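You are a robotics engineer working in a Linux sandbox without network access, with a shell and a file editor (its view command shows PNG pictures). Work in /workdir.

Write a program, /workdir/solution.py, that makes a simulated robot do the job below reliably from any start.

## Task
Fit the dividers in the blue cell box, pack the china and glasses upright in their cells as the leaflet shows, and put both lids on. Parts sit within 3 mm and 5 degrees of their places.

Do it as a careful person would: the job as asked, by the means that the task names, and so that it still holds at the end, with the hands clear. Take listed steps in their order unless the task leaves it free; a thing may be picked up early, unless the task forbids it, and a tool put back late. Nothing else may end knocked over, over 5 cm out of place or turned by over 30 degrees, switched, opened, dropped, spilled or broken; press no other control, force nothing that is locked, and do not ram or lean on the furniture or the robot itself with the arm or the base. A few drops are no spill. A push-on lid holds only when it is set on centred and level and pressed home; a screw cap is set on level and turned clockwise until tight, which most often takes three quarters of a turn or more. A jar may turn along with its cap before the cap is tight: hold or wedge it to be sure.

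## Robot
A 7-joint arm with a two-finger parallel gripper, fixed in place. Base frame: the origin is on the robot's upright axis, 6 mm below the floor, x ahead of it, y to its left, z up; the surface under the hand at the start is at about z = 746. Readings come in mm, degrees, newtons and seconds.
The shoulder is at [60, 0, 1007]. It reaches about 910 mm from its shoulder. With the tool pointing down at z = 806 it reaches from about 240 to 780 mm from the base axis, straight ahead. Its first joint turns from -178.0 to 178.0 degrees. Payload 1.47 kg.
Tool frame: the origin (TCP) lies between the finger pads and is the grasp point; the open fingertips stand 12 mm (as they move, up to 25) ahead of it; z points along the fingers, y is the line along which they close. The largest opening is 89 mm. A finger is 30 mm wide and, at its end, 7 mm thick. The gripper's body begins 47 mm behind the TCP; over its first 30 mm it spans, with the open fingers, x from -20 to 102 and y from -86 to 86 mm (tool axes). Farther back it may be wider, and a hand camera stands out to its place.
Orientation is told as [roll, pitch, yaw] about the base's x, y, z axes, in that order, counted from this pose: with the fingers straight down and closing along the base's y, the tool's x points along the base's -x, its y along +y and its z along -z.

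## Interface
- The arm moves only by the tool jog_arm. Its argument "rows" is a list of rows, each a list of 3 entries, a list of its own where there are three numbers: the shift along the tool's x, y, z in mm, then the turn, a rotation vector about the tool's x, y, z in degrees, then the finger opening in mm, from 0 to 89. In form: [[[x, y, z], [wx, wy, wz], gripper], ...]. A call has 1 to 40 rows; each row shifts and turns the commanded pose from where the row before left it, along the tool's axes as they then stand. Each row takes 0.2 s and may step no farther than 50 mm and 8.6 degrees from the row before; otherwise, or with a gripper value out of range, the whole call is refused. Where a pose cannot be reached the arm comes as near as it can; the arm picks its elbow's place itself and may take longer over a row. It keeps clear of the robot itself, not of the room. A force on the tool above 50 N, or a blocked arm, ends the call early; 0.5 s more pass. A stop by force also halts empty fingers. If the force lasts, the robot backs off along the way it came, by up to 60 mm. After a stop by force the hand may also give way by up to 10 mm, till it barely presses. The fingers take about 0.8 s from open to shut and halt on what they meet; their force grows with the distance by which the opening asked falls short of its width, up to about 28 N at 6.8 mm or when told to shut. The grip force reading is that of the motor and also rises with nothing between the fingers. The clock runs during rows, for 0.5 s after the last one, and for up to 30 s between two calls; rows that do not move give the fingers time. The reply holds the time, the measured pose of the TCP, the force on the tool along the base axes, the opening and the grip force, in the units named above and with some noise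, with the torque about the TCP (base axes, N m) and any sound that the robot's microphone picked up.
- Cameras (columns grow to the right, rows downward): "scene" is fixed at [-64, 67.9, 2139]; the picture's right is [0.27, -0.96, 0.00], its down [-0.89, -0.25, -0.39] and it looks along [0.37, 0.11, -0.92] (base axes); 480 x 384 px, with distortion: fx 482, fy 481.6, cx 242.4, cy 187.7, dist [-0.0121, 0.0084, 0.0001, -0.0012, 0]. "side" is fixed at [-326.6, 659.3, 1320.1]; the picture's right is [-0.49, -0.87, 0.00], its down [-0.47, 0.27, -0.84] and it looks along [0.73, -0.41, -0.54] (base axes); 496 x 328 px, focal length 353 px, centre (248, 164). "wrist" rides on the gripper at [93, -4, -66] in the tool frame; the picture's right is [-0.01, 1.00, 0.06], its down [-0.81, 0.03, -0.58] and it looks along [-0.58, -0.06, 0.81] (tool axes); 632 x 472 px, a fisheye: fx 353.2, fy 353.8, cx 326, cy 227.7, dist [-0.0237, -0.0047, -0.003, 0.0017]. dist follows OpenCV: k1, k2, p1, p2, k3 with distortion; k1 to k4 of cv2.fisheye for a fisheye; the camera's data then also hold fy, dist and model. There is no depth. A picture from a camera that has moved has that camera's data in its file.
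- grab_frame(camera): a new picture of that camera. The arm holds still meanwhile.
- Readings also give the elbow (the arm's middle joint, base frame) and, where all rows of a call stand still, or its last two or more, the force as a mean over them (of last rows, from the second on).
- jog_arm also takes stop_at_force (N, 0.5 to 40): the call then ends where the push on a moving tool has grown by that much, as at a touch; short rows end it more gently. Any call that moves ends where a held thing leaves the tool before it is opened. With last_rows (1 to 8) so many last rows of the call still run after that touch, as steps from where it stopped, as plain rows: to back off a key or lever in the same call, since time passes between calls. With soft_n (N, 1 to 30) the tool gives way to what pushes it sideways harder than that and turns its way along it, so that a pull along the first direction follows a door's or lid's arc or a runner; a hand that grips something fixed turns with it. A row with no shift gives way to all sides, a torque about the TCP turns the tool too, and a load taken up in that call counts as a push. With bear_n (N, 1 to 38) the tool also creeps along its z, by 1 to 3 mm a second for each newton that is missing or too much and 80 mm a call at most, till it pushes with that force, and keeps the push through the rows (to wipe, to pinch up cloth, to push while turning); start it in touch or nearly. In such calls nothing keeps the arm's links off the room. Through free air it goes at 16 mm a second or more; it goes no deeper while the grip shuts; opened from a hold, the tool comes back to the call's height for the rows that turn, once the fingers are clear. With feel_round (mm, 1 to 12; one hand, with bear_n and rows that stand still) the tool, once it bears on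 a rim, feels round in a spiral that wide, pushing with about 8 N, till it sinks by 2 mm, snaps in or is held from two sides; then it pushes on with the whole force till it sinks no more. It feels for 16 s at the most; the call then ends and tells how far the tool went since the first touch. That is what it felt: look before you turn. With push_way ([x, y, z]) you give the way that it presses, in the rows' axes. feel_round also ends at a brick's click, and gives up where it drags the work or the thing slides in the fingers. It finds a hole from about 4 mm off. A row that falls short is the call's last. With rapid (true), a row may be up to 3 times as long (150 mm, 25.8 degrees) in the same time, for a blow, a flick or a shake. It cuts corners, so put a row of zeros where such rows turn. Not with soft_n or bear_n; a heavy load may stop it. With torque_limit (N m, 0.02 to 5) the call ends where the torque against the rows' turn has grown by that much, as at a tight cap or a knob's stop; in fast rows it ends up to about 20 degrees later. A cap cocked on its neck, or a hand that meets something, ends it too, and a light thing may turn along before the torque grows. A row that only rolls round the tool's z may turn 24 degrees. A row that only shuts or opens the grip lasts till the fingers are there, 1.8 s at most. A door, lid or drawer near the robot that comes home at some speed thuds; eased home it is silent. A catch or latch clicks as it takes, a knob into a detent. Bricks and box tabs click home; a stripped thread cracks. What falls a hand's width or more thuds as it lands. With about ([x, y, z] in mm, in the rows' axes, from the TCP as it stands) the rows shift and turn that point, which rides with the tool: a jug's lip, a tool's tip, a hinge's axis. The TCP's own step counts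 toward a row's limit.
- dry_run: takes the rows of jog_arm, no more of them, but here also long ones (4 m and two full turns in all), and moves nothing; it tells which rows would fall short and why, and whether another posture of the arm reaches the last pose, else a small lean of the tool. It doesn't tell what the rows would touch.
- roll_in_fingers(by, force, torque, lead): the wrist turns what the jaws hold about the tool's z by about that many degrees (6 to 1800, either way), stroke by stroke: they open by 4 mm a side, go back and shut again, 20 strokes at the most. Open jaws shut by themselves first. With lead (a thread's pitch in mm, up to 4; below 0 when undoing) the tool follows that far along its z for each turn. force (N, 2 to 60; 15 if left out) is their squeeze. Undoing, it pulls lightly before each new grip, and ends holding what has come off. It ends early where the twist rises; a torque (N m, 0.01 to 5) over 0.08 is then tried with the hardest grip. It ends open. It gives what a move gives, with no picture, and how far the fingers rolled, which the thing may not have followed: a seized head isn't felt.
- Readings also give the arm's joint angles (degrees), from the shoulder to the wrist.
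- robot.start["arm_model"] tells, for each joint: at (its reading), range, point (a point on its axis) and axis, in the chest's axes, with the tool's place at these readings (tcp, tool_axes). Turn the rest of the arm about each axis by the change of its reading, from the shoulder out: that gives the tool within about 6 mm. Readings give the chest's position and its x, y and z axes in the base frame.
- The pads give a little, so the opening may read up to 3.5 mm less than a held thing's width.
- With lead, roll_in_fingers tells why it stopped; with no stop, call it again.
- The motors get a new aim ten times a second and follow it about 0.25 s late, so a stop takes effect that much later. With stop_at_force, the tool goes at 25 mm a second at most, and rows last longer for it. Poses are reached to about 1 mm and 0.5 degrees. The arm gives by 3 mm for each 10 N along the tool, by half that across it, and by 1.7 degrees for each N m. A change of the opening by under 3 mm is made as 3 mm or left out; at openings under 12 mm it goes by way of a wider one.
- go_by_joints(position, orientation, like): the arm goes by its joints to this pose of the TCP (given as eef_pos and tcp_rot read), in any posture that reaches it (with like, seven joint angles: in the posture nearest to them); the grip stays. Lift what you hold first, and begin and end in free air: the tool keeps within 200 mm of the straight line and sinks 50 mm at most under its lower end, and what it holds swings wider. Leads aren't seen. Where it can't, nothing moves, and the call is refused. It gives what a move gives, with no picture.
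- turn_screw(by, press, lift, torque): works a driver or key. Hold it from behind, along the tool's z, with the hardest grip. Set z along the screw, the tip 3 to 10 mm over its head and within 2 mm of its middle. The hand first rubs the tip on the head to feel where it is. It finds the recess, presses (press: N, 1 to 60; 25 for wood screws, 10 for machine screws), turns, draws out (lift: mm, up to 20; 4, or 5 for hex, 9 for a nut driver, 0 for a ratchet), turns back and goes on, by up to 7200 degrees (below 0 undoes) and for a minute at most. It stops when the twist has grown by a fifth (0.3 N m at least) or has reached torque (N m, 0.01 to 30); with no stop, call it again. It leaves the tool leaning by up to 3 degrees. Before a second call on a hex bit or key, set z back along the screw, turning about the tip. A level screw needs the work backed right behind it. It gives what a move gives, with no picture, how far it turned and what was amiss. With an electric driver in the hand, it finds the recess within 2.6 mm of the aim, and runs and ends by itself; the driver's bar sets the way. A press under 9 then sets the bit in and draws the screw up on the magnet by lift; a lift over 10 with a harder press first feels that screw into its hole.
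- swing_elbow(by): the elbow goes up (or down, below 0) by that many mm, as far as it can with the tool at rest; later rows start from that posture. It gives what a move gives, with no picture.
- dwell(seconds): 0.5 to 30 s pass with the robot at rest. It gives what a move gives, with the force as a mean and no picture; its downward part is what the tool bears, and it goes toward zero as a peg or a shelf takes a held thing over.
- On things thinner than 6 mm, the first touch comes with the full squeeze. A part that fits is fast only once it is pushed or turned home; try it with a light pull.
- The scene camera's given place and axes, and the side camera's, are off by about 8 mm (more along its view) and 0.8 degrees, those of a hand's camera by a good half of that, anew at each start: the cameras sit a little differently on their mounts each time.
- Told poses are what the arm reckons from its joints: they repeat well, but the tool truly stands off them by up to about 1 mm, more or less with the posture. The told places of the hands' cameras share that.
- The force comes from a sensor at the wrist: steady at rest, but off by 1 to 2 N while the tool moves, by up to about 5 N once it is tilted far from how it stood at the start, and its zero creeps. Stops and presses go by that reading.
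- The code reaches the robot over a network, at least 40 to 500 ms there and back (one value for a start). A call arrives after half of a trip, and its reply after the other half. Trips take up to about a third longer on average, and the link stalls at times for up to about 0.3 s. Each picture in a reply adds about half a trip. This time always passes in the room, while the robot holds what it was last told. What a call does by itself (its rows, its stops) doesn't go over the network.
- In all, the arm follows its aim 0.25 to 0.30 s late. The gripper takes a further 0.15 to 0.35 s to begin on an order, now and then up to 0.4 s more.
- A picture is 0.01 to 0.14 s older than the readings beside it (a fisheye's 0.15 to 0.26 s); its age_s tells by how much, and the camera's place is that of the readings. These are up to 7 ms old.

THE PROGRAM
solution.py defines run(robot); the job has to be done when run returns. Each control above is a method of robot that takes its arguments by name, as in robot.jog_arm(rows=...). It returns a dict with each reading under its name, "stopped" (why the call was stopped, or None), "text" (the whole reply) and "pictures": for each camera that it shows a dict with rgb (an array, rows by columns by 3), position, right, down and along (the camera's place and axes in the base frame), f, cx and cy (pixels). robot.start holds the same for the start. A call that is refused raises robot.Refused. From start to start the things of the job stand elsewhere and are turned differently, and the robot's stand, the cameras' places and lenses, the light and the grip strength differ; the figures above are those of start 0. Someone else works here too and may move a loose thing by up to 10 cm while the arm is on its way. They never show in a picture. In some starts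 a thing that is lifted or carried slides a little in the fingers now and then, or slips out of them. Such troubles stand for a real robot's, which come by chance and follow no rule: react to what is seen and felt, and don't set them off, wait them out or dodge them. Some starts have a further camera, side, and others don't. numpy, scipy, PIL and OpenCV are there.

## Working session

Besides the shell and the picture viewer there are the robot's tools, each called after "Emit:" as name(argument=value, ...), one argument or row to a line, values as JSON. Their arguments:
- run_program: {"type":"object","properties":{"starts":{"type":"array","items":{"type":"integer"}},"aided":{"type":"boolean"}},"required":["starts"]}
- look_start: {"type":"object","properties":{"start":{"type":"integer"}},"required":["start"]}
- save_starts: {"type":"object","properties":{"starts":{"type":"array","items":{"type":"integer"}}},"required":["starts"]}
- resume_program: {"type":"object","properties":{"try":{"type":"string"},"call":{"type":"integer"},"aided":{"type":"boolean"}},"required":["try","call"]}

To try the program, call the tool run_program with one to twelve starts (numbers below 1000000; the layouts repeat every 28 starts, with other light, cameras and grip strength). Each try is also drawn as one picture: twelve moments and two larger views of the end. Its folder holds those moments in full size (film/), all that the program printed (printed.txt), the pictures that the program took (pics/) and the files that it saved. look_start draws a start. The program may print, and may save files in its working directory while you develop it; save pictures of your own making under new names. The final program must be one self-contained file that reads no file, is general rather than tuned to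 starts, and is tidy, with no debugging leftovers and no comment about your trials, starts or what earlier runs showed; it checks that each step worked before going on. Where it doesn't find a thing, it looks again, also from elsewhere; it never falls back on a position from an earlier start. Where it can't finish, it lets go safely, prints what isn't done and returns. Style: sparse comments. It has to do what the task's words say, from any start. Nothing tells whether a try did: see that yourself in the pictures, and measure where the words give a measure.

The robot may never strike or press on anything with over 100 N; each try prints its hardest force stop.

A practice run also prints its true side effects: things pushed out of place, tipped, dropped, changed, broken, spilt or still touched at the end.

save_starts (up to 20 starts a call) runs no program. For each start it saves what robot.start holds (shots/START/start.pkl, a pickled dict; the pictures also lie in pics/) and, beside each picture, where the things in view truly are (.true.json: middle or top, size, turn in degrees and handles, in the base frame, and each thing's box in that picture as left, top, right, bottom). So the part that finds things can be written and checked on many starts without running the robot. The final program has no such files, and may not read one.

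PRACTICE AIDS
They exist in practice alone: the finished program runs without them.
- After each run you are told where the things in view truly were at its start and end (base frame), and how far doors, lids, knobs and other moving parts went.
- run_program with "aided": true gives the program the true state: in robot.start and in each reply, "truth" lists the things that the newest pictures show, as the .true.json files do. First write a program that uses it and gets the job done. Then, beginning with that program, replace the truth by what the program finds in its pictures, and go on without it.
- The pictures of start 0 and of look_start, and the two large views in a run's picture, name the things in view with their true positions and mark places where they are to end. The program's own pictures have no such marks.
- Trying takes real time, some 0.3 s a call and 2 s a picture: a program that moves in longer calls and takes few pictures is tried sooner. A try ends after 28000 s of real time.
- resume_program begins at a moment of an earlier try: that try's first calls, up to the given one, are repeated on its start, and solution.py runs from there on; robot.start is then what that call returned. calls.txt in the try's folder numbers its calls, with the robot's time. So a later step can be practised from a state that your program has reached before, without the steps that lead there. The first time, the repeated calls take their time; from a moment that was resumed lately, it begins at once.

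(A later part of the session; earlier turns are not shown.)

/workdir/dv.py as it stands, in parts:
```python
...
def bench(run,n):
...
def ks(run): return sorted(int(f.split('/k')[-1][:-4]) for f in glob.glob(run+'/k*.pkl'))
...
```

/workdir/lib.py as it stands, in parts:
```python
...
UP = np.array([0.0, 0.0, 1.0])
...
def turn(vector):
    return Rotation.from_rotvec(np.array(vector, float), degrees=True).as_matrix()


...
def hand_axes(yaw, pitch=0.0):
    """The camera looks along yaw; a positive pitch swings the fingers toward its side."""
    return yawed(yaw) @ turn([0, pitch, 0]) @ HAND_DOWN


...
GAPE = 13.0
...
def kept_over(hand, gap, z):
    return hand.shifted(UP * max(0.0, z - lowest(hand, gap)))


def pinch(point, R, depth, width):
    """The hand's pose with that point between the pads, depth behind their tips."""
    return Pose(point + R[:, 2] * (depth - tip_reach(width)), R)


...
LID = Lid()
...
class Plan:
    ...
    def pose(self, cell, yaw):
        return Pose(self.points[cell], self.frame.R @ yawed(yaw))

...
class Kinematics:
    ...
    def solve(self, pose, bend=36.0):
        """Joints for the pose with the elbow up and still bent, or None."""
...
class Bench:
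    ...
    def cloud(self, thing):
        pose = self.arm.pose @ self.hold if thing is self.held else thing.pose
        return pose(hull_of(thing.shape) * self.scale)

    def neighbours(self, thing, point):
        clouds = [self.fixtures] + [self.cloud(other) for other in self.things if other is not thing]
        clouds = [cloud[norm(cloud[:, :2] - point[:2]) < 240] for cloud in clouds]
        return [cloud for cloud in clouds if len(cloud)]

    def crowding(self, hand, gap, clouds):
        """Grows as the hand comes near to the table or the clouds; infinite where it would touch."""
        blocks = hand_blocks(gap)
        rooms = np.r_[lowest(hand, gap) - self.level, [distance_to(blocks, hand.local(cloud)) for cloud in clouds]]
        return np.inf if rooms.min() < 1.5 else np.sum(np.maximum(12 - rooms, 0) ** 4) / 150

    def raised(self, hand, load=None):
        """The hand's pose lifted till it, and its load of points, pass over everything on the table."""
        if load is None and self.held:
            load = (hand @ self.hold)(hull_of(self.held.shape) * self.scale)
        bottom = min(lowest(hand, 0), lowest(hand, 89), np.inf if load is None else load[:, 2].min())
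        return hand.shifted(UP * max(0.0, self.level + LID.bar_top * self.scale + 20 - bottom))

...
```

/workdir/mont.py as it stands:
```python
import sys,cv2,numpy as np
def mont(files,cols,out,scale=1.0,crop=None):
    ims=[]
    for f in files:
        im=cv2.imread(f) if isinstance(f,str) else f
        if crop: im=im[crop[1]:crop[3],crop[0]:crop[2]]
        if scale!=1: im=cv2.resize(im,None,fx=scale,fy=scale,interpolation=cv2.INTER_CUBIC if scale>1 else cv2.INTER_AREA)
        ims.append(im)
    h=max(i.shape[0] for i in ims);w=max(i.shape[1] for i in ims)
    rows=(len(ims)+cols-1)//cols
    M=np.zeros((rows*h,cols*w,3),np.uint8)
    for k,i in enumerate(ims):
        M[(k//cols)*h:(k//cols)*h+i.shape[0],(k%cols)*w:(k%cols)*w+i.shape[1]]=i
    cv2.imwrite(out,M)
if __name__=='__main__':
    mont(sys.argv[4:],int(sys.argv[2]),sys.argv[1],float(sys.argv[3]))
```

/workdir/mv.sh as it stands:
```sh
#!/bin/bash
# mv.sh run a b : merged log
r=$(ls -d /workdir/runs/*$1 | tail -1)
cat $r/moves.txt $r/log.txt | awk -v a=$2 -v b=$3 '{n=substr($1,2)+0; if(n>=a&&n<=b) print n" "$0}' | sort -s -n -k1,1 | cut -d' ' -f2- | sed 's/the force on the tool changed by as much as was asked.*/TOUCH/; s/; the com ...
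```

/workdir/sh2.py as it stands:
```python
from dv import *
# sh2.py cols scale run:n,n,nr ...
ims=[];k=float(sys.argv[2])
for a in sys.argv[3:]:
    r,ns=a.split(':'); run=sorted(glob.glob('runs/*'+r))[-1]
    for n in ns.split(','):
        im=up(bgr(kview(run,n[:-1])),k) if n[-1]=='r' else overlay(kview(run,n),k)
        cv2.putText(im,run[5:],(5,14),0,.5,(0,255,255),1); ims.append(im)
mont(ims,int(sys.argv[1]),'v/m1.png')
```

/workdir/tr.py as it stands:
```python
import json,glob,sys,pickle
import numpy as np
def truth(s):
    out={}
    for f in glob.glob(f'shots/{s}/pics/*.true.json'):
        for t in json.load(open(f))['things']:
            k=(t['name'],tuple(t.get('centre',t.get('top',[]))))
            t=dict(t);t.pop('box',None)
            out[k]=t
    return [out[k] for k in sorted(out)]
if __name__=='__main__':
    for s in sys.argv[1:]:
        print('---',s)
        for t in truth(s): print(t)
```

```bash
cd /workdir && grep -E "found|GONE|WARN|placed" runs/016_start36/log.txt | head -70 | cut -c1-140; python3 sh2.py 2 1.2 016_start36:209,212,215,221
```

```text
#43 found box lid [825.5 207.5 747.7] -42.26 0.00 0.93
#43 found pot lid [314.4 323.0 747.7] 47.00 0.00 0.92
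#43 found egg cup [523.9 521.3 747.7] 47.00 0.00 0.87
#43 found egg cup [342.6 515.2 747.7] 47.00 0.00 0.82
#43 found egg cup [294.3 588.9 747.7] 47.00 0.00 0.80
#43 found egg cup [152.7 488.4 747.7] 47.00 0.00 0.80
#43 found pot [210.8 693.0 747.7] 47.00 0.00 0.78
#43 found glass [166.0 399.2 747.7] 47.00 0.00 0.77
#43 found salt shaker [252.7 313.8 747.7] 47.00 0.00 0.76
#43 found glass [293.9 416.2 747.7] 47.00 0.00 0.74
#43 found glass [467.1 215.6 747.7] 47.00 0.00 0.73
#43 found glass [202.6 453.3 747.7] 47.00 0.00 0.71
#43 found vase [42.0 535.0 747.7] 47.00 0.00 0.67
#43 found pepper shaker [330.1 645.1 747.7] 47.00 0.00 0.62
#55 found long divider [681.7 80.2 753.8] 147.00 0.00 0.86
#55 found long divider [708.9 121.8 753.9] 146.99 0.00 0.85
#55 found short divider [695.3 101.0 753.8] 146.99 0.00 0.84
#55 found short divider [668.1 59.4 753.9] 147.02 0.00 0.79
#77 found short divider [630.7 266.9 753.6] 86.68 0.00 0.55
#110 placed long divider [0.6 -0.6 0.7] [0.6 0.6 -0.7] [0.0 0.2 -0.0] 0.84
#140 placed long divider [-0.3 -0.1 0.4] [-0.3 0.1 -0.4] [0.0 0.2 -0.1] 0.86
#172 placed short divider [-0.2 -3.6 0.8] [-3.6 -0.2 -0.8] [-0.0 0.0 0.1] 0.87
#206 placed short divider [-0.6 3.6 0.3] [3.6 -0.6 -0.3] [-0.0 0.0 0.1] 0.85
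#209 GONE short divider [630.8 267.6 878.3]
#218 found short divider [389.0 362.7 747.8] 176.79 0.00 0.56
#221 GONE short divider [388.8 362.6 877.7]
#230 found short divider [533.2 439.3 747.6] 87.28 0.00 0.59
#242 GONE short divider [529.8 439.4 841.7]
#254 found short divider [470.8 322.9 753.3] 87.35 0.00 0.60
#262 GONE short divider [467.7 274.1 801.6]
#272 found short divider [529.8 434.6 753.5] 87.36 0.00 0.53
#294 WARN high short divider 39.05
#301 WARN high short divider 20.60
#308 WARN high short divider 37.89
#313 WARN high short divider 36.20
#320 WARN high short divider 35.85
#327 WARN high short divider 34.48
#334 WARN high short divider 33.23
#341 WARN high short divider 29.29
#348 WARN high short divider 28.71
#353 WARN high short divider 27.15
#359 WARN high short divider 27.67
```

View /workdir/v/m1.png

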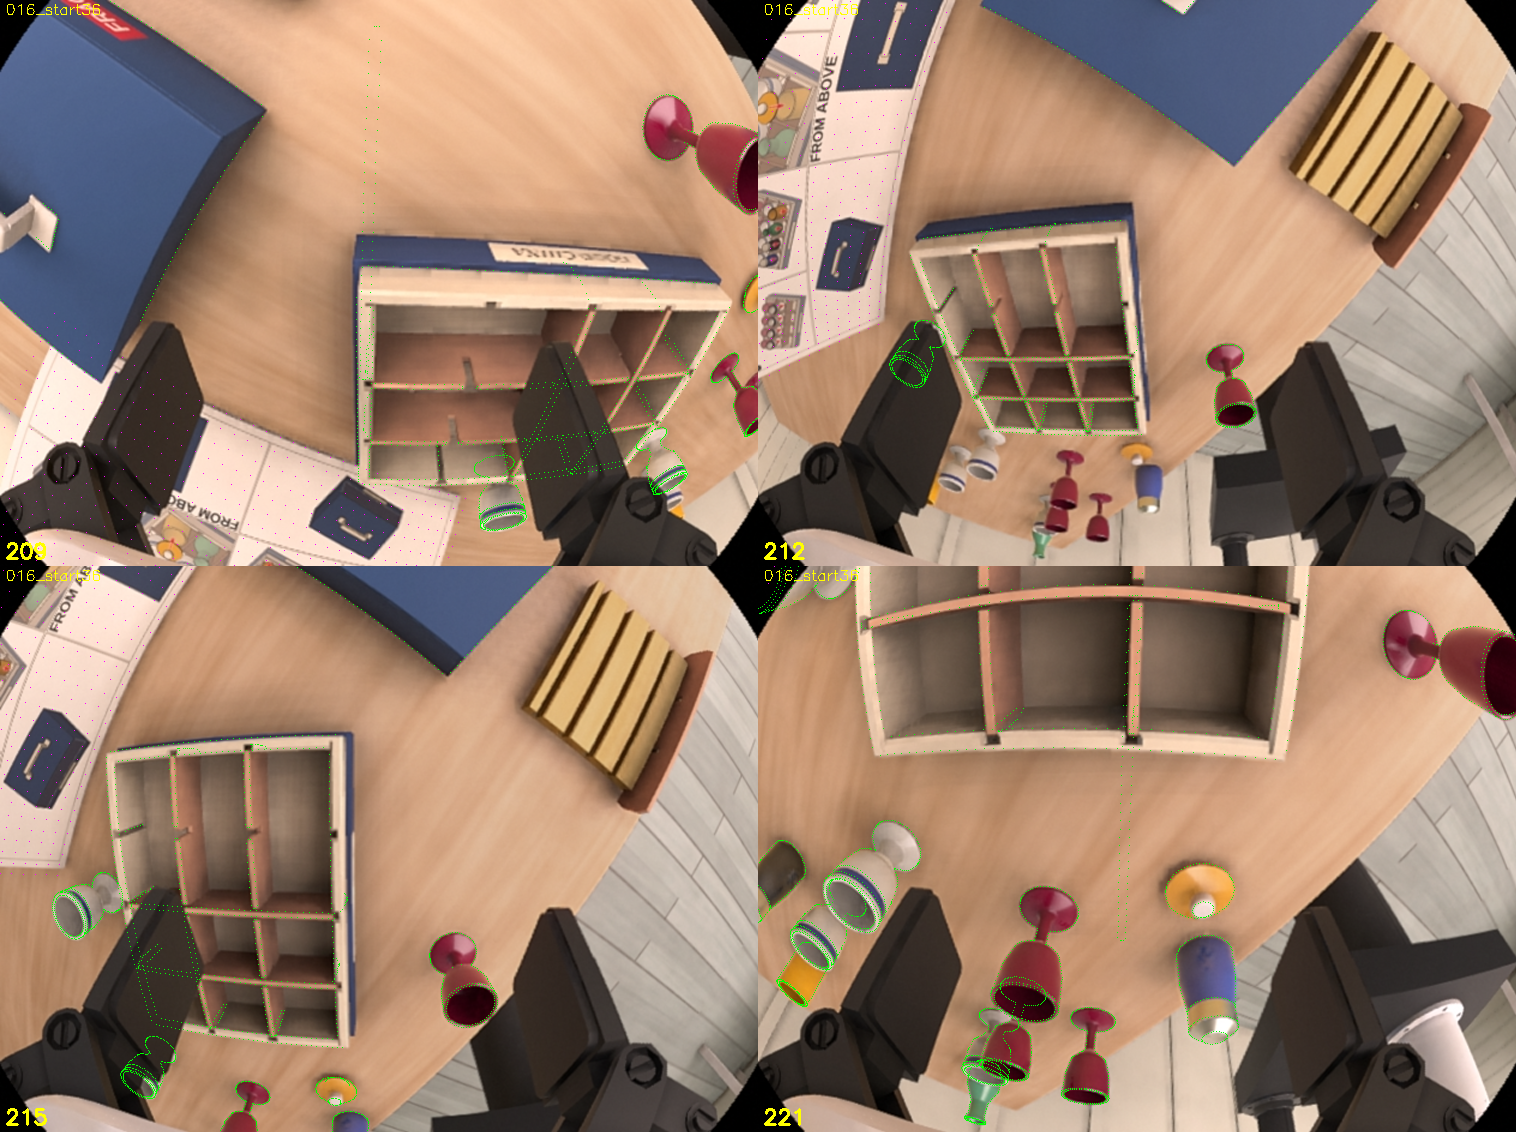

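```bash
cd /workdir && cat t26.py; python3 -c "
from dv import *
print(ks('runs/016_start36')[:40])"; python3 sh2.py 2 1.2 016_start36:49,52,55
```

```text
from dv import *
import re
for s in range(28,34):
    run=f'runs/012_start{s}'
    L=[l for l in open(run+'/log.txt') if ' divider ' in l and l.split()[1]=='divider']
    if not L: continue
    n=int(L[0].split()[0][1:]); K=[k for k in ks(run) if k<=n][-3:]
    b=bench(run,n); V=kviews(run,K,b.arm.mount)
    centre=at_height(V[1].pose.p,b.level); plan=Plan(centre,220,1)
    t=time.time()
    G=sorted(standing_dividers(plan,V,b.scale,b.open_table(plan)),key=lambda g:-g[0])
    got=[]
    for sc,sh,p in G:
        if not any(in_line(q,p.p,12) for _,_,q in got): got.append((sc,sh,p))
    print(s,round(time.time()-t,1),[(round(sc,2),sh.name[0],round(p.p[2]-b.level,1)) for sc,sh,p in got[:7]], 'alt',[round(max(g[0] for g in G if g[1] is not sh and in_line(p,g[2].p,12)),2) for sc,sh,p in got[:5]])
[5, 8, 11, 14, 17, 20, 23, 28, 31, 34, 37, 40, 43, 46, 49, 52, 55, 58, 63, 68, 71, 74, 77, 82, 85, 88, 90, 93, 97, 107, 110, 113, 116, 119, 121, 124, 128, 137, 140, 143]
```

View /workdir/v/m1.png

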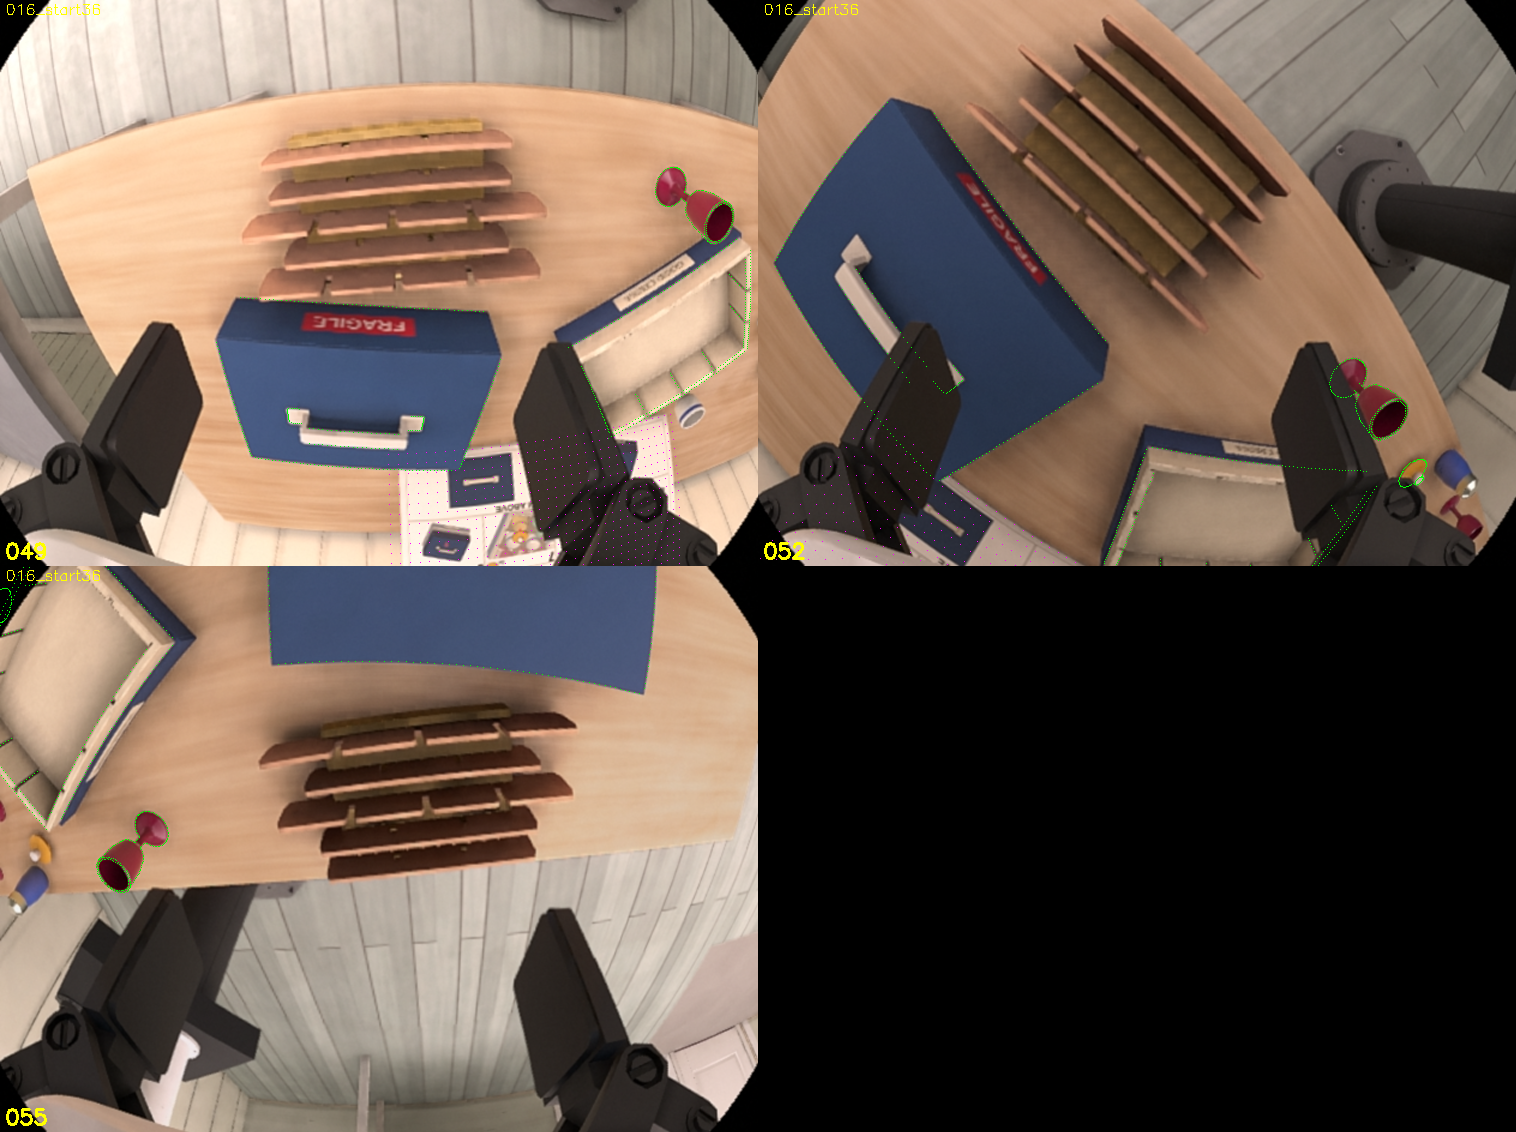

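```bash
cd /workdir && for r in runs/01[3-6]*; do echo $r $(grep -E "found (long|short)" $r/log.txt | awk '{print $1":"$NF}'); done; ./mv.sh 016_start40 160 182 170 | cut -c1-170; grep -E "WARN|GONE|REGR|SLID" runs/016_start40/log.txt | cut -c1-120; grep "box lid" runs/016_start40/log.txt; grep -m1 " box \[" runs/016_start40/log.txt
```

```text
runs/013_start29 #57:0.87 #57:0.87 #57:0.82 #57:0.79 #57:0.78
runs/013_start33 #58:0.88 #58:0.86 #58:0.83 #58:0.83 #58:0.82
runs/014_start30 #55:0.88 #55:0.87 #55:0.82 #55:0.76 #55:0.74
runs/014_start33 #58:0.94 #58:0.88 #58:0.87 #58:0.87 #58:0.82
runs/015_start34 #55:0.89 #55:0.82 #55:0.82 #55:0.81 #55:0.78
runs/015_start37 #55:0.89 #55:0.85 #55:0.82 #55:0.81 #55:0.80
runs/015_start41 #57:0.90 #57:0.84 #57:0.79 #57:0.78 #57:0.78
runs/015_start43 #55:0.87 #55:0.83 #55:0.82 #55:0.80 #55:0.78
runs/016_start35 #57:0.89 #57:0.87 #57:0.84 #57:0.81 #57:0.79
runs/016_start36 #55:0.86 #55:0.85 #55:0.84 #55:0.79 #77:0.55 #218:0.56 #230:0.59 #254:0.60 #272:0.53
runs/016_start38 #55:0.86 #55:0.85 #55:0.82 #55:0.81 #55:0.81
runs/016_start39 #55:0.88 #55:0.84 #55:0.83 #55:0.81 #55:0.76
runs/016_start40 #55:0.83 #55:0.82 #55:0.80 #55:0.74 #75:0.55 #181:0.81
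runs/016_start42 #57:0.89 #57:0.89 #57:0.84 #57:0.83 #57:0.78
#160 t=288.6 [466.2,436.1,792.0] [0.1,0.3,-126.2] F=[-0.6,-0.1,1.8] T=[0.02,-0.06,0.01] gap=4.3 gf=26.1 q=[46,36,1,97,-1,47,-6.0] row 11: TOUCH
#160 lowered 16.00 [0.8 0.5 0.5] [-0.6 -0.1 1.8] True
#161 t=290.3 [465.5,435.4,791.9] [0.1,0.3,-126.2] F=[-0.2,0.1,0.4] T=[0.01,-0.03,0.02] gap=13.9 gf=0.1 q=[46,36,1,97,-1,47,-6.0]  
#162 t=292.0 [465.5,435.4,816.2] [0.1,0.3,-126.2] F=[-0.6,0.2,0.2] T=[-0.01,-0.08,0.01] gap=13.9 gf=0.2 q=[46,33,1,96,-1,50,-6.0]  
#163 t=293.2 [465,435,871.5] [0.1,0.3,-126.2] F=[0,0.1,0.2] T=[-0.01,0.02,0.03] gap=13.9 gf=0.1 q=[46,29,1,94,-1,57,-6.0]  
#164 t=297.7 [467.1,446.4,965.4] [-0.1,0.2,-34.4] F=[-0.1,0.2,0.3] T=[0,-0.01,0.02] gap=88.8 gf=0.1 q=[34,28,18,81,-8,72,-93.0]  
#165 t=298.6 [467.1,446.2,963.8] [-0.1,0.2,-34.5] F=[-0.1,0.1,0.2] T=[0.01,-0.01,0.02] gap=88.8 gf=0.1 q=[34,28,18,81,-8,72,-93.0]  
#167 t=304.5 [463.5,421.5,963.7] [0.1,0,148.6] F=[0,0.1,0.4] T=[0.01,0.01,0.02] gap=88.8 gf=0.2 q=[54,23,-9,88,4,70,75.0]  
#168 t=305.4 [463.2,421.5,964.4] [0.1,0,148.7] F=[0.1,0.1,0.4] T=[0.01,0.02,0.02] gap=88.8 gf=0.1 q=[54,23,-9,88,4,70,75.0]  
#169 box [-0.0 -0.0 -0.5] 0.16 0.93 0.98
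#169 placed short divider [0.3 -0.0 0.8] [-0.0 0.3 -0.8] [0.0 -0.0 0.1] 0.85
#169 grip short divider 98.53 [556.0 23.5 791.9 128.0 -0.0 16.0 0.0]
#170 t=308.3 [569.4,221.2,876.1] [0,15.9,151.3] F=[-0.2,0.2,0.2] T=[-0.01,-0.01,0.01] gap=88.8 gf=0.0 q=[44,17,-18,115,-12,40,65.0]  
#171 t=309.2 [569.3,221.6,876.1] [0,15.9,151.4] F=[-0.2,0.2,0.2] T=[-0.01,-0.02,0.0] gap=88.8 gf=0.1 q=[44,17,-18,115,-12,40,65.0]  
#172 sight short divider [620.8 189.7 738.8] [-1.1 -3.6 -0.0] 0.73 0.12 1.00
#172 GONE short divider [569.3 221.6 876.1]
#173 t=313.2 [642.1,234.4,962.3] [-0.1,0.2,-123.4] F=[0,0.3,0.3] T=[-0.02,0,0.01] gap=88.8 gf=0.1 q=[22,32,0,74,0,74,-35.0]  
#174 t=314.0 [642.3,234.5,962.6] [0.5,0.2,-124.0] F=[0,0.2,0.2] T=[-0.01,-0.01,0.02] gap=88.8 gf=0.0 q=[22,32,-0,74,-0,74,-34.0]  
#176 t=316.1 [587.4,144.6,936.8] [0.1,19.7,-131.1] F=[0.1,0.5,0.2] T=[-0.05,0.02,0.01] gap=88.8 gf=0.0 q=[12,6,1,120,18,39,-50.0]  
#177 t=317.0 [587.6,144.7,936.6] [0.1,19.7,-131.1] F=[0,0.4,0.3] T=[-0.04,0,0.01] gap=88.8 gf=0.1 q=[12,7,1,120,18,39,-50.0]  
#179 t=322.7 [569.8,163.5,961.9] [0,0,79.4] F=[0,0.3,0.2] T=[-0.03,0,0.02] gap=88.8 gf=0.0 q=[30,13,-13,102,3,65,116.0]  
#180 t=323.6 [569.7,163.6,962.1] [0,0,78.9] F=[0.1,0.2,0.3] T=[0,0.02,0.02] gap=88.8 gf=0.0 q=[30,13,-13,102,3,65,117.0]  
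#181 found short divider [604.6 122.5 739.2] 143.62 0.00 0.81
#181 grip short divider 0.00 [623.8 17.7 792.9 125.9 0.0 0.0 0.0]
#182 t=328.4 [654.4,190.2,872.9] [-0.2,-0.3,143.6] F=[0.3,0.2,0.6] T=[0,0.03,0.02] gap=88.8 gf=0.0 q=[20,35,-3,84,2,61,53.0]  
#172 GONE short divider [569.3 221.6 876.1]
#492 SLID salt shaker [2.3 -0.6 -2.4] [0.6 0.1 0.0] 0.67
#534 WARN correct pepper shaker [0.7 7.1 0.0]
#43 found box lid [828.6 326.0 732.1] -65.54 0.00 0.91
#43 box [465.4 436.4 732.1] 143.56 1.11 [-0.0 -3.2 -0.6 -0.1 0.8 -0.4] 0.85 0.89
```

```bash
cd /workdir && grep -h "box lid" runs/015_start34/log.txt | cut -c1-160; for r in runs/01[2-6]*; do grep -H "found box lid" $r/log.txt | head -1 | awk '{gsub(/[\[\]]/,""); x=$5-60; y=$6; print $1, sqrt(x*x+y*y), atan2(y,x)*57.3-90-$8}'; done; cat > t33.py <<'E'
from dv import *
run='runs/016_start40'; b=bench(run,ks(run)[-1]); lid=[t for t in b.things if t.shape is LID][0]
K=b.arm.kinematics
print(K.points, K.tool.p)
for roll in range(0,61,6):
  for sg in (1,-1):
    middle=lid.pose(UP*82.4*b.scale)
    for flip in (0,180):
        hand=pinch(middle,hand_axes(lid.pose.yaw+flip,0)@turn([sg*roll,0,0]),13,17)
        h2=kept_over(hand,17+GAPE,lid.pose.p[2]+60*b.scale+4)
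        q=K.solve(h2,5); q2=K.solve(b.raised(h2,b.cloud(lid)),5)
        if q is not None: print(roll*sg,flip,h2.p[2]-hand.p[2],q[3],q2 is not None and q2[3], b.crowding(h2,30,b.neighbours(lid,lid.pose.p)))
E
python3 t33.py; python3 sh2.py 2 1.2 016_start40:17,20,534
```

```text
#43 found box lid [851.0 -40.4 743.8] -81.19 0.00 0.89
#616 grip box lid 132.00 [787.6 -2.6 843.7 109.0 -16.1 24.9 -3.6]
#619 sight box lid [850.7 -41.3 743.6] [-0.3 -0.8 -0.3] -0.01 0.83 0.68
#622 sight box lid [852.0 -41.8 744.0] [1.4 -0.5 0.4] -0.07 0.87 0.68
#627 hold box lid [-1.5 2.9 -0.1] [2.8 -2.3 -5.9] 0.13 0.94 17.90
#627 SLID box lid [-1.5 2.9 -0.1] [2.8 -2.3 -5.9] 0.94
#627 REGRASP box lid
#631 hold box lid [-0.1 0.1 -0.4] [0.0 -0.1 0.1] 0.94 0.97 17.90
#638 grip box lid 0.00 [639.8 51.0 841.2 174.0 0.0 0.0 -0.0]
#641 sight box lid [463.2 497.4 743.7] [0.5 0.5 -0.2] -0.36 0.83 0.73
#644 sight box lid [463.4 497.4 743.4] [0.2 -0.0 -0.3] -0.21 0.80 0.59
#649 hold box lid [-0.3 -0.4 -0.4] [0.3 -0.4 -0.1] 0.79 0.92 16.10
#652 hold box lid [-0.4 0.6 0.4] [-0.1 0.1 0.1] 0.89 0.95 16.10
#656 hold box lid [0.5 -0.6 -0.0] [0.0 -0.0 -0.2] 0.95 0.96 16.10
#670 placed box lid [-0.3 -0.4 0.3] [-0.3 0.4 -0.3] [-0.1 0.1 0.5] 0.66
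runs/013_start29/log.txt:#45 694.79 -36.0239
runs/013_start33/log.txt:#45 769.07 34.7041
runs/014_start30/log.txt:#43 811.339 -33.9786
runs/014_start33/log.txt:#45 768.673 34.713
runs/015_start34/log.txt:#43 792.031 -11.734
runs/015_start37/log.txt:#43 742.426 -31.995
runs/015_start41/log.txt:#45 712.066 -25.3701
runs/015_start43/log.txt:#43 692.864 -42.1454
runs/016_start35/log.txt:#45 803.025 -45.5577
runs/016_start36/log.txt:#43 793.125 -32.5725
runs/016_start38/log.txt:#41 810.23 -51.313
runs/016_start39/log.txt:#43 813.659 -45.3717
runs/016_start40/log.txt:#43 834.878 -1.47418
runs/016_start42/log.txt:#45 658.885 -24.7145
[[  59.9   -0.1 1006.9]
 [  59.9   -0.1 1006.9]
 [  64.     2.6 1299.9]
 [ 106.5   33.3 1299. ]
 [ 390.8  239.  1284.8]
 [ 390.8  239.  1284.8]
 [ 452.4  283.5 1187.8]] [ 452.5  283.6 1038. ]
30 180 1.267296739071071 42.65129203248361 False 0.0
-30 0 1.267296739071071 42.79441414179571 False 0.0
36 180 2.4936035901176865 56.45517007145753 51.175157752418045 0.0
-36 0 2.4936035901176865 56.53830168832932 51.286094547573555 0.0
42 180 3.4646052310368987 64.77970062445945 62.758723730305775 0.0
-42 0 3.4646052310368987 64.83963554114666 62.83233289081937 0.0
60 180 15.252947213825223 75.20980252805168 False 0.0
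-60 0 15.252947213825223 75.23589405869657 False 0.0
```

View /workdir/v/m1.png

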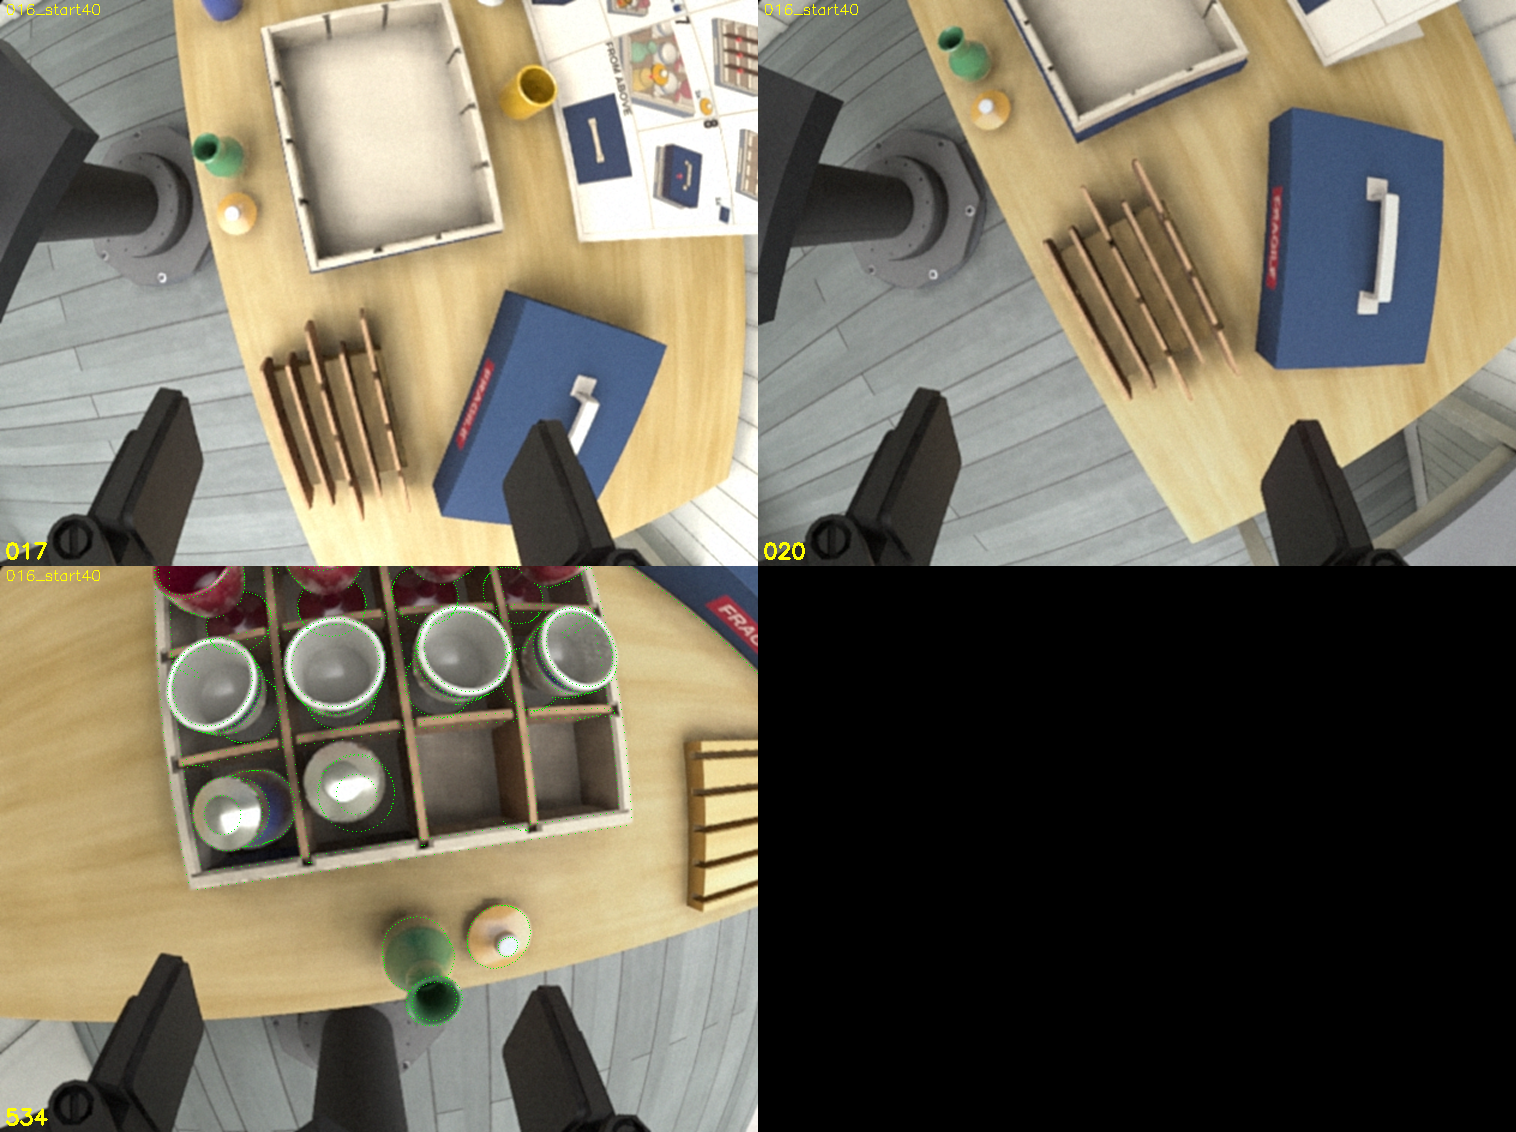

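```bash
cd /workdir && ./mv.sh 016_start40 478 552 150 | sed 's/T=\[[^]]*\]//; s/q=.*\]//' | grep -E "^#(48[0-9]|49[0-9]|50[0-8]) [a-su-z]|^#5(09|[1-5][0-9])" | cut -c1-140
```

```text
#481 sight salt shaker [223.2 440.3 732.1] [-0.6 -1.1 -0.0] -0.00 0.74 1.00
#484 sight salt shaker [223.0 439.8 732.2] [-0.2 -0.5 0.1] 0.01 0.64 1.00
#487 closed 32.70 33.45 [-0.4 0.1 79.2] [0.0 0.0 78.9] [0.6 0.4 -0.1]
#489 hold salt shaker [1.1 -0.3 -0.6] [0.3 0.4 0.0] 0.59 0.73 32.70
#492 hold salt shaker [2.3 -0.6 -2.4] [0.6 0.1 0.0] 0.43 0.67 32.70
#492 box [0.1 0.1 0.4] 0.08 0.90 0.60
#496 hold salt shaker [-1.0 1.4 1.2] [-1.3 0.3 -0.0] 0.61 0.72 32.70
#496 box [0.1 -0.3 0.2] -0.12 0.90 0.47
#500 lowered 3 [0.8 -0.0 1.8] [0.5 0.4 0.1] True
#506 box [0.1 0.3 -0.0] -0.03 0.92 0.62
#506 placed salt shaker [0.4 0.6 9.6] [0.6 0.6 -9.6] [0.0 0.0 0.0] 0.93
#506 grip pepper shaker 0.00 [522.5 86.6 811.0 180.0 0.0 0.0 -0.0]
#509 sight pepper shaker [90.7 519.7 732.1] [-0.1 -1.8 -0.0] -0.00 0.70 1.00
#510 t=874.9 [91,520.1,873.2] [0.1,-0.1,-93.5] F=[0.6,0.4,0.1]  gap=46.5 gf=0.1   
#511 t=878.2 [90.2,519.8,810.4] [0.1,-0.1,-93.5] F=[0.9,0.2,0.1]  gap=46.5 gf=0.0   
#512 sight pepper shaker [90.3 519.2 732.3] [-0.4 -0.5 0.2] -0.00 0.64 0.98
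#513 t=879.5 [90.4,519.8,810.5] [0.1,-0.1,-93.5] F=[0.9,0.3,0.1]  gap=46.5 gf=0.1   
#514 t=881.4 [90.9,519.3,811.1] [-0.1,0.1,-93.4] F=[0.7,0.6,0.2]  gap=32.7 gf=27.7   
#515 closed 32.70 33.45 [-0.2 -0.1 78.7] [0.0 0.0 78.9] [0.7 0.7 0.2]
#516 t=887.2 [90.7,519.1,926.4] [-0.1,0.1,-93.4] F=[0.8,0.4,-1.4]  gap=32.7 gf=27.2   
#517 hold pepper shaker [1.2 0.0 -0.8] [-0.1 0.3 0.0] 0.57 0.72 32.70
#518 t=891.1 [407.7,406.1,925.6] [-0.3,-0.3,-134.4] F=[0.8,0.4,-0.8]  gap=32.7 gf=27.5   
#519 t=892.0 [407.5,406.3,926.6] [-0.3,0.3,-134.9] F=[0.9,0.4,-1.1]  gap=32.7 gf=27.6   
#520 hold pepper shaker [2.0 -0.1 -1.3] [0.2 0.7 0.0] 0.49 0.79 32.70
#520 box [0.3 -0.2 -0.3] -0.04 0.85 0.46
#521 t=894.1 [406.3,405.4,926.1] [0.3,0.2,-134.4] F=[0.8,0.7,-0.9]  gap=32.7 gf=27.8   
#522 t=895.0 [407.4,406,926.9] [-0.3,0.2,-134.9] F=[1,0.5,-0.9]  gap=32.7 gf=28.0   
#523 t=898.3 [407.7,405.5,868.7] [-0.2,0.1,-134.4] F=[0.7,0.4,-0.7]  gap=32.7 gf=28.1   
#524 hold pepper shaker [1.3 -1.0 -1.4] [0.9 -0.0 0.0] 0.55 0.73 32.70
#524 box [-0.5 -0.1 0.0] 0.03 0.88 0.39
#525 t=900.3 [407,406.4,869.8] [-0.2,0.1,-134.4] F=[0.7,0.2,-0.7]  gap=32.7 gf=27.7   
#526 t=901.4 [406.2,405.9,868.4] [0.3,0.1,-134.9] F=[0.9,0.1,-0.7]  gap=32.7 gf=28.0   
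#527 t=904.8 [406.7,406.2,819.2] [-0.2,0,-134.9] F=[0.9,0.2,-1.0]  gap=32.7 gf=27.9   
#528 t=906.8 [406.6,406.2,816.4] [-0.2,0,-134.9] F=[0.8,0.4,0.3]  gap=32.7 gf=28.2  row 6: TOUCH
#528 lowered 3 [-0.0 0.4 -0.4] [0.8 0.4 0.3] True
#529 t=908.2 [406.6,406.2,816.2] [-0.2,0,-134.9] F=[0.7,0.4,-0.2]  gap=39.6 gf=0.0   
#530 t=909.9 [407,406.1,841.5] [-0.2,0.1,-134.9] F=[0.7,0.1,-0.8]  gap=39.6 gf=0.0   
#531 t=911.0 [406.8,406,872.6] [-0.2,0.1,-134.9] F=[0.6,0.3,-0.3]  gap=39.6 gf=0.1   
#532 t=913.7 [364.3,363.6,903.6] [0.1,19.8,-140.1] F=[0.9,0.1,0.0]  gap=88.8 gf=0.2   
#533 t=914.5 [364.4,363.7,903.4] [0.1,20,-140.4] F=[0.2,0,-0.3]  gap=88.8 gf=0.0   
#534 box [-0.2 0.7 0.3] 0.21 0.91 0.59
#534 placed pepper shaker [-4.6 5.5 8.7] [4.8 -5.3 -8.7] [0.0 0.0 0.0] 0.91
#534 WARN correct pepper shaker [0.7 7.1 0.0]
#535 t=917.5 [406.4,413,871.8] [-0.1,0.2,-134.4] F=[0.8,0.5,0.0]  gap=38.3 gf=0.2   
#536 t=918.3 [406.9,414,873.3] [-0.1,0.3,-134.4] F=[0.8,0.3,0.2]  gap=38.3 gf=0.1   
#537 t=921.4 [406,414.1,816.6] [-0.1,0.2,-134.4] F=[1,0.2,0.1]  gap=38.3 gf=0.1   
#538 t=922.5 [406.7,413.6,816.6] [-0.1,-0.2,-134.4] F=[0.9,0.3,0.1]  gap=38.3 gf=0.0   
#539 t=924.2 [406.7,413.6,816.9] [-0.1,-0.2,-134.4] F=[0.7,0.4,0.2]  gap=32.7 gf=27.7   
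#540 t=925.8 [407.2,406.4,818.8] [-0.1,0.2,-134.3] F=[0.9,0.5,-0.5]  gap=32.7 gf=27.6   
#541 t=927.5 [407.2,406.4,817.0] [-0.1,0.3,-134.3] F=[1.3,0.6,0.2]  gap=32.7 gf=28.4  row 5: TOUCH
#541 lowered 3 [0.2 0.2 -0.0] [1.3 0.6 0.2] True
#542 t=929.2 [407.2,406.4,817.0] [-0.1,0.2,-134.3] F=[1,0.3,0.1]  gap=39.9 gf=0.0   
#543 t=930.8 [407.1,406.3,842.7] [-0.1,0.3,-134.3] F=[0.9,0.3,-0.2]  gap=39.9 gf=0.0   
#544 t=931.9 [407.2,406.2,872.0] [-0.1,0.3,-134.3] F=[0.8,0.4,-0.1]  gap=39.9 gf=0.0   
#545 t=934.6 [364.7,363.8,903.8] [-0.1,19.9,-140.7] F=[0.5,-0.1,-0.1]  gap=88.8 gf=0.1   
#546 t=935.5 [365.3,365.1,904.0] [-0.1,19.9,-140.7] F=[0.7,0.1,0.1]  gap=88.8 gf=0.1   
#547 box [0.3 -0.5 -0.1] -0.20 0.90 0.59
#547 placed pepper shaker [0.0 1.6 9.6] [1.6 -0.2 -9.6] [0.0 0.0 0.0] 0.88
#547 grip vase 0.00 [435.3 45.6 820.2 180.0 0.0 0.0 -0.0]
#548 t=937.6 [364.3,311,872.6] [-0.2,0.2,-134.3] F=[0.7,0.2,0.1]  gap=88.8 gf=0.1   
#549 t=938.5 [364.3,311.1,872.6] [0.3,-0.3,-134.3] F=[0.9,0.5,0.1]  gap=88.8 gf=0.1   
#550 sight vase [363.9 311.0 732.1] [-0.5 -0.0 0.0] 0.00 0.63 1.00
#551 t=940.4 [363.7,310.8,872.8] [-0.2,0.2,-134.3] F=[0.9,0.3,0.1]  gap=39.9 gf=0.0   
#552 t=943.3 [364.7,311.1,819.8] [0,-0.1,-134.3] F=[0.8,0.4,0.0]  gap=39.9 gf=0.0   
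```

```bash
cd /workdir && grep -H -E "SLID|GONE|WARN (high|corr|trav|box|forg)" runs/01[3-6]*/log.txt | grep -v start36 | sed 's/runs\///; s/\/log.txt//' | cut -c1-130
```

```text
013_start29:#106 SLID long divider [-4.6 -0.1 2.2] [-0.0 -4.3 0.3] 0.77 0.90
013_start29:#116 WARN high long divider 18.39
013_start29:#119 SLID long divider [2.4 -0.2 -1.4] [0.0 3.4 0.3] 0.43 0.65
013_start29:#124 WARN high long divider 24.86
013_start29:#127 SLID long divider [3.3 -0.0 -1.6] [0.0 2.7 -0.1] 0.60 0.75
013_start29:#131 WARN high long divider 31.14
013_start29:#134 SLID long divider [1.6 0.1 -0.9] [0.0 1.8 -0.2] 0.76 0.83
013_start29:#201 SLID short divider [-0.3 0.9 0.5] [-0.0 -1.3 -1.3] 0.77 0.89
013_start29:#240 SLID short divider [1.8 0.1 0.8] [-0.0 -1.1 0.1] 0.82 0.91
013_start29:#245 SLID short divider [-1.4 0.1 1.0] [0.0 -1.4 0.1] 0.89 0.96
013_start29:#278 SLID glass [-1.2 0.2 0.3] [-0.3 -0.3 -0.0] 0.72 0.79
013_start29:#300 SLID glass [0.1 0.2 -0.8] [-0.2 -0.3 0.0] 0.79 0.88
013_start29:#334 SLID glass [-0.2 -0.2 -0.2] [0.4 -0.3 -0.0] 0.67 0.75
013_start29:#373 SLID glass [-0.6 0.6 0.0] [-0.3 -0.4 0.0] 0.73 0.79
013_start29:#385 WARN correct glass [-0.8 0.8 -0.0]
013_start29:#388 GONE glass [528.1 337.3 813.2]
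013_start29:#575 WARN travel 
013_start29:#576 WARN travel 
013_start29:#579 WARN travel 
013_start33:#76 SLID long divider [-1.0 -0.0 2.1] [-0.0 -2.2 0.0] 0.43 0.86
013_start33:#82 WARN high long divider 4.30
013_start33:#85 SLID long divider [-0.7 -0.2 0.6] [-0.0 -1.0 -0.0] 0.76 0.90
013_start33:#91 WARN high long divider 3.36
013_start33:#94 SLID long divider [-0.5 0.3 0.7] [0.0 -0.7 -0.0] 0.80 0.92
013_start33:#125 SLID long divider [0.2 0.5 -0.4] [0.0 0.1 -0.2] 0.84 0.90
013_start33:#163 SLID short divider [-0.8 0.5 1.3] [-0.0 -1.8 0.1] 0.84 0.92
013_start33:#192 SLID short divider [-0.3 0.3 1.2] [0.0 -1.6 -0.0] 0.77 0.88
013_start33:#223 SLID short divider [0.3 -0.6 -0.8] [0.0 1.2 -0.0] 0.83 0.89
013_start33:#226 SLID short divider [-0.6 0.5 1.5] [-0.0 -2.1 0.1] 0.71 0.89
013_start33:#254 SLID glass [0.6 -0.6 -0.5] [0.5 0.0 0.0] 0.79 0.87
013_start33:#376 SLID egg cup [1.1 0.1 -0.9] [-0.0 0.4 0.0] 0.82 0.95
013_start33:#393 WARN correct egg cup [-1.2 -3.4 -0.0]
013_start33:#412 WARN correct egg cup [-0.6 -1.8 0.0]
013_start33:#429 WARN correct egg cup [-1.4 -1.4 0.0]
013_start33:#448 GONE egg cup [292.3 423.7 879.3]
013_start33:#555 WARN travel 
013_start33:#556 WARN travel 
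013_start33:#559 WARN travel 
014_start30:#438 SLID egg cup [-0.2 -0.2 4.3] [-0.1 0.3 -0.0] 0.38 0.91
014_start30:#477 SLID salt shaker [-1.6 -1.3 0.1] [0.6 -0.7 -0.0] 0.66 0.76
014_start30:#486 WARN correct salt shaker [1.0 -2.9 0.0]
014_start30:#501 WARN correct salt shaker [-1.0 4.5 6.0]
014_start30:#534 SLID pepper shaker [2.9 0.2 -2.6] [0.1 -2.1 0.0] 0.45 0.63
014_start30:#537 WARN high pepper shaker 7.12
014_start30:#540 SLID pepper shaker [-4.7 0.6 5.5] [-0.5 -0.4 0.0] 0.38 0.74
014_start30:#553 WARN correct pepper shaker [-0.2 -0.3 6.0]
014_start30:#600 WARN correct vase [-0.4 -0.5 6.0]
014_start30:#616 WARN correct vase [-1.9 -1.1 6.0]
014_start30:#633 WARN correct vase [-2.1 -2.0 6.0]
014_start30:#689 SLID pot lid [-1.8 -0.2 -1.2] [0.3 -7.3 0.0] 0.54 0.71
014_start30:#705 WARN correct pot lid [1.6 -0.9 6.0]
014_start30:#720 WARN correct pot lid [1.6 -1.2 6.0]
014_start30:#746 SLID box lid [0.2 2.2 -0.5] [0.0 -0.9 -3.3] 0.49 0.58
014_start30:#754 SLID box lid [1.1 -2.7 11.6] [0.4 -5.6 4.1] 0.45 0.61
014_start30:#756 WARN high box lid 26.37
014_start30:#759 SLID box lid [-2.6 -2.0 -2.0] [0.1 -6.0 1.7] 0.12 0.60
014_start30:#763 WARN high box lid 22.69
014_start30:#770 WARN high box lid 20.13
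014_start30:#773 SLID box lid [0.1 -1.7 -1.8] [0.0 -1.5 0.5] 0.47 0.60
014_start30:#777 WARN high box lid 21.80
014_start30:#783 WARN high box lid 20.12
014_start30:#790 WARN high box lid 19.07
014_start30:#797 WARN high box lid 22.96
014_start30:#803 WARN high box lid 26.63
014_start30:#806 SLID box lid [1.0 -0.1 2.2] [-0.0 -1.0 0.5] 0.46 0.55
014_start30:#810 WARN high box lid 24.52
014_start30:#815 WARN high box lid 24.12
014_start30:#820 WARN high box lid 24.47
014_start33:#428 SLID egg cup [0.9 0.9 2.6] [-0.6 3.1 0.0] 0.33 0.54
014_start33:#461 SLID salt shaker [-0.2 0.1 3.6] [0.3 0.2 0.0] 0.50 0.80
014_start33:#478 WARN correct salt shaker [-0.8 0.5 6.0]
014_start33:#493 WARN correct salt shaker [-0.5 -1.0 6.0]
014_start33:#508 WARN correct salt shaker [-1.1 -0.6 6.0]
014_start33:#549 WARN correct pepper shaker [-0.6 0.4 6.0]
014_start33:#562 WARN correct pepper shaker [-1.0 0.6 6.0]
014_start33:#577 WARN correct pepper shaker [-0.6 -0.3 6.0]
014_start33:#619 WARN correct vase [-0.7 1.2 6.0]
014_start33:#634 WARN correct vase [0.4 1.4 6.0]
014_start33:#650 WARN correct vase [1.2 1.7 6.0]
015_start34:#137 WARN high short divider 37.18
015_start34:#143 WARN high short divider 37.30
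015_start34:#205 SLID short divider [2.8 0.2 -0.0] [-0.0 0.0 -0.0] 0.69
015_start34:#211 WARN high short divider 36.67
015_start34:#216 WARN high short divider 36.68
015_start34:#548 GONE pot [489.0 57.2 814.8]
015_start34:#627 SLID box lid [-1.5 2.9 -0.1] [2.8 -2.3 -5.9] 0.94
015_start37:#136 SLID short divider [2.3 0.5 0.0] [-0.0 0.0 0.2] 0.81
015_start37:#418 WARN correct egg cup [1.6 0.7 0.0]
015_start37:#421 GONE egg cup [584.0 -29.5 828.2]
015_start37:#621 WARN high egg cup 65.53
015_start37:#627 WARN high egg cup 65.53
015_start37:#633 WARN high egg cup 65.13
015_start37:#636 SLID egg cup [-2.7 0.1 -1.5] [-0.0 -1.6 0.1] 0.82
015_start37:#639 WARN high egg cup 66.28
015_start37:#645 WARN high egg cup 66.15
015_start37:#651 WARN high egg cup 65.92
015_start37:#657 WARN high egg cup 66.03
015_start37:#663 WARN high egg cup 66.16
015_start37:#669 WARN high egg cup 66.00
015_start37:#675 WARN high egg cup 65.76
015_start37:#678 SLID egg cup [-2.5 0.1 -0.7] [-0.1 -2.1 0.0] 0.81
015_start37:#681 WARN high egg cup 66.17
015_start41:#493 WARN correct salt shaker [1.9 -0.5 0.0]
015_start41:#520 SLID pepper shaker [2.1 -0.4 -1.7] [0.7 0.3 -0.0] 0.76
015_start43:#168 SLID short divider [2.6 -0.1 -0.0] [0.0 -0.0 -0.3] 0.67
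015_start43:#200 SLID short divider [2.2 -0.2 -0.0] [0.0 -0.0 -0.4] 0.67
015_start43:#303 GONE glass [179.5 587.4 825.7]
015_start43:#371 WARN correct egg cup [1.5 0.8 0.0]
015_start43:#511 SLID salt shaker [2.0 0.2 -2.0] [-0.0 -0.0 -0.0] 0.80
016_start35:#140 WARN high short divider 37.85
016_start35:#473 WARN correct salt shaker [2.1 1.8 0.0]
016_start38:#141 WARN high short divider 36.36
016_start38:#474 WARN correct salt shaker [1.9 -0.7 0.0]
016_start38:#519 GONE vase [338.5 660.6 873.2]
016_start39:#250 GONE glass [430.8 312.3 872.8]
016_start39:#470 SLID salt shaker [2.1 -0.4 -2.0] [0.4 -0.1 0.0] 0.75
016_start39:#606 WARN correct pot lid [1.2 -1.8 0.0]
016_start40:#172 GONE short divider [569.3 221.6 876.1]
016_start40:#492 SLID salt shaker [2.3 -0.6 -2.4] [0.6 0.1 0.0] 0.67
016_start40:#534 WARN correct pepper shaker [0.7 7.1 0.0]
016_start42:#435 WARN correct egg cup [2.1 0.6 0.0]
016_start42:#463 SLID egg cup [1.7 -0.1 -5.9] [0.1 0.6 -0.0] 0.85
016_start42:#489 GONE salt shaker [161.7 521.3 834.2]
016_start42:#530 WARN correct salt shaker [0.1 2.5 0.0]
016_start42:#559 SLID pepper shaker [2.5 0.6 -1.5] [-0.4 0.5 -0.0] 0.80
016_start42:#563 SLID pepper shaker [-1.0 0.9 4.2] [-0.9 -0.6 -0.0] 0.72
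016_start42:#574 WARN correct pepper shaker [-0.1 2.1 0.0]
```

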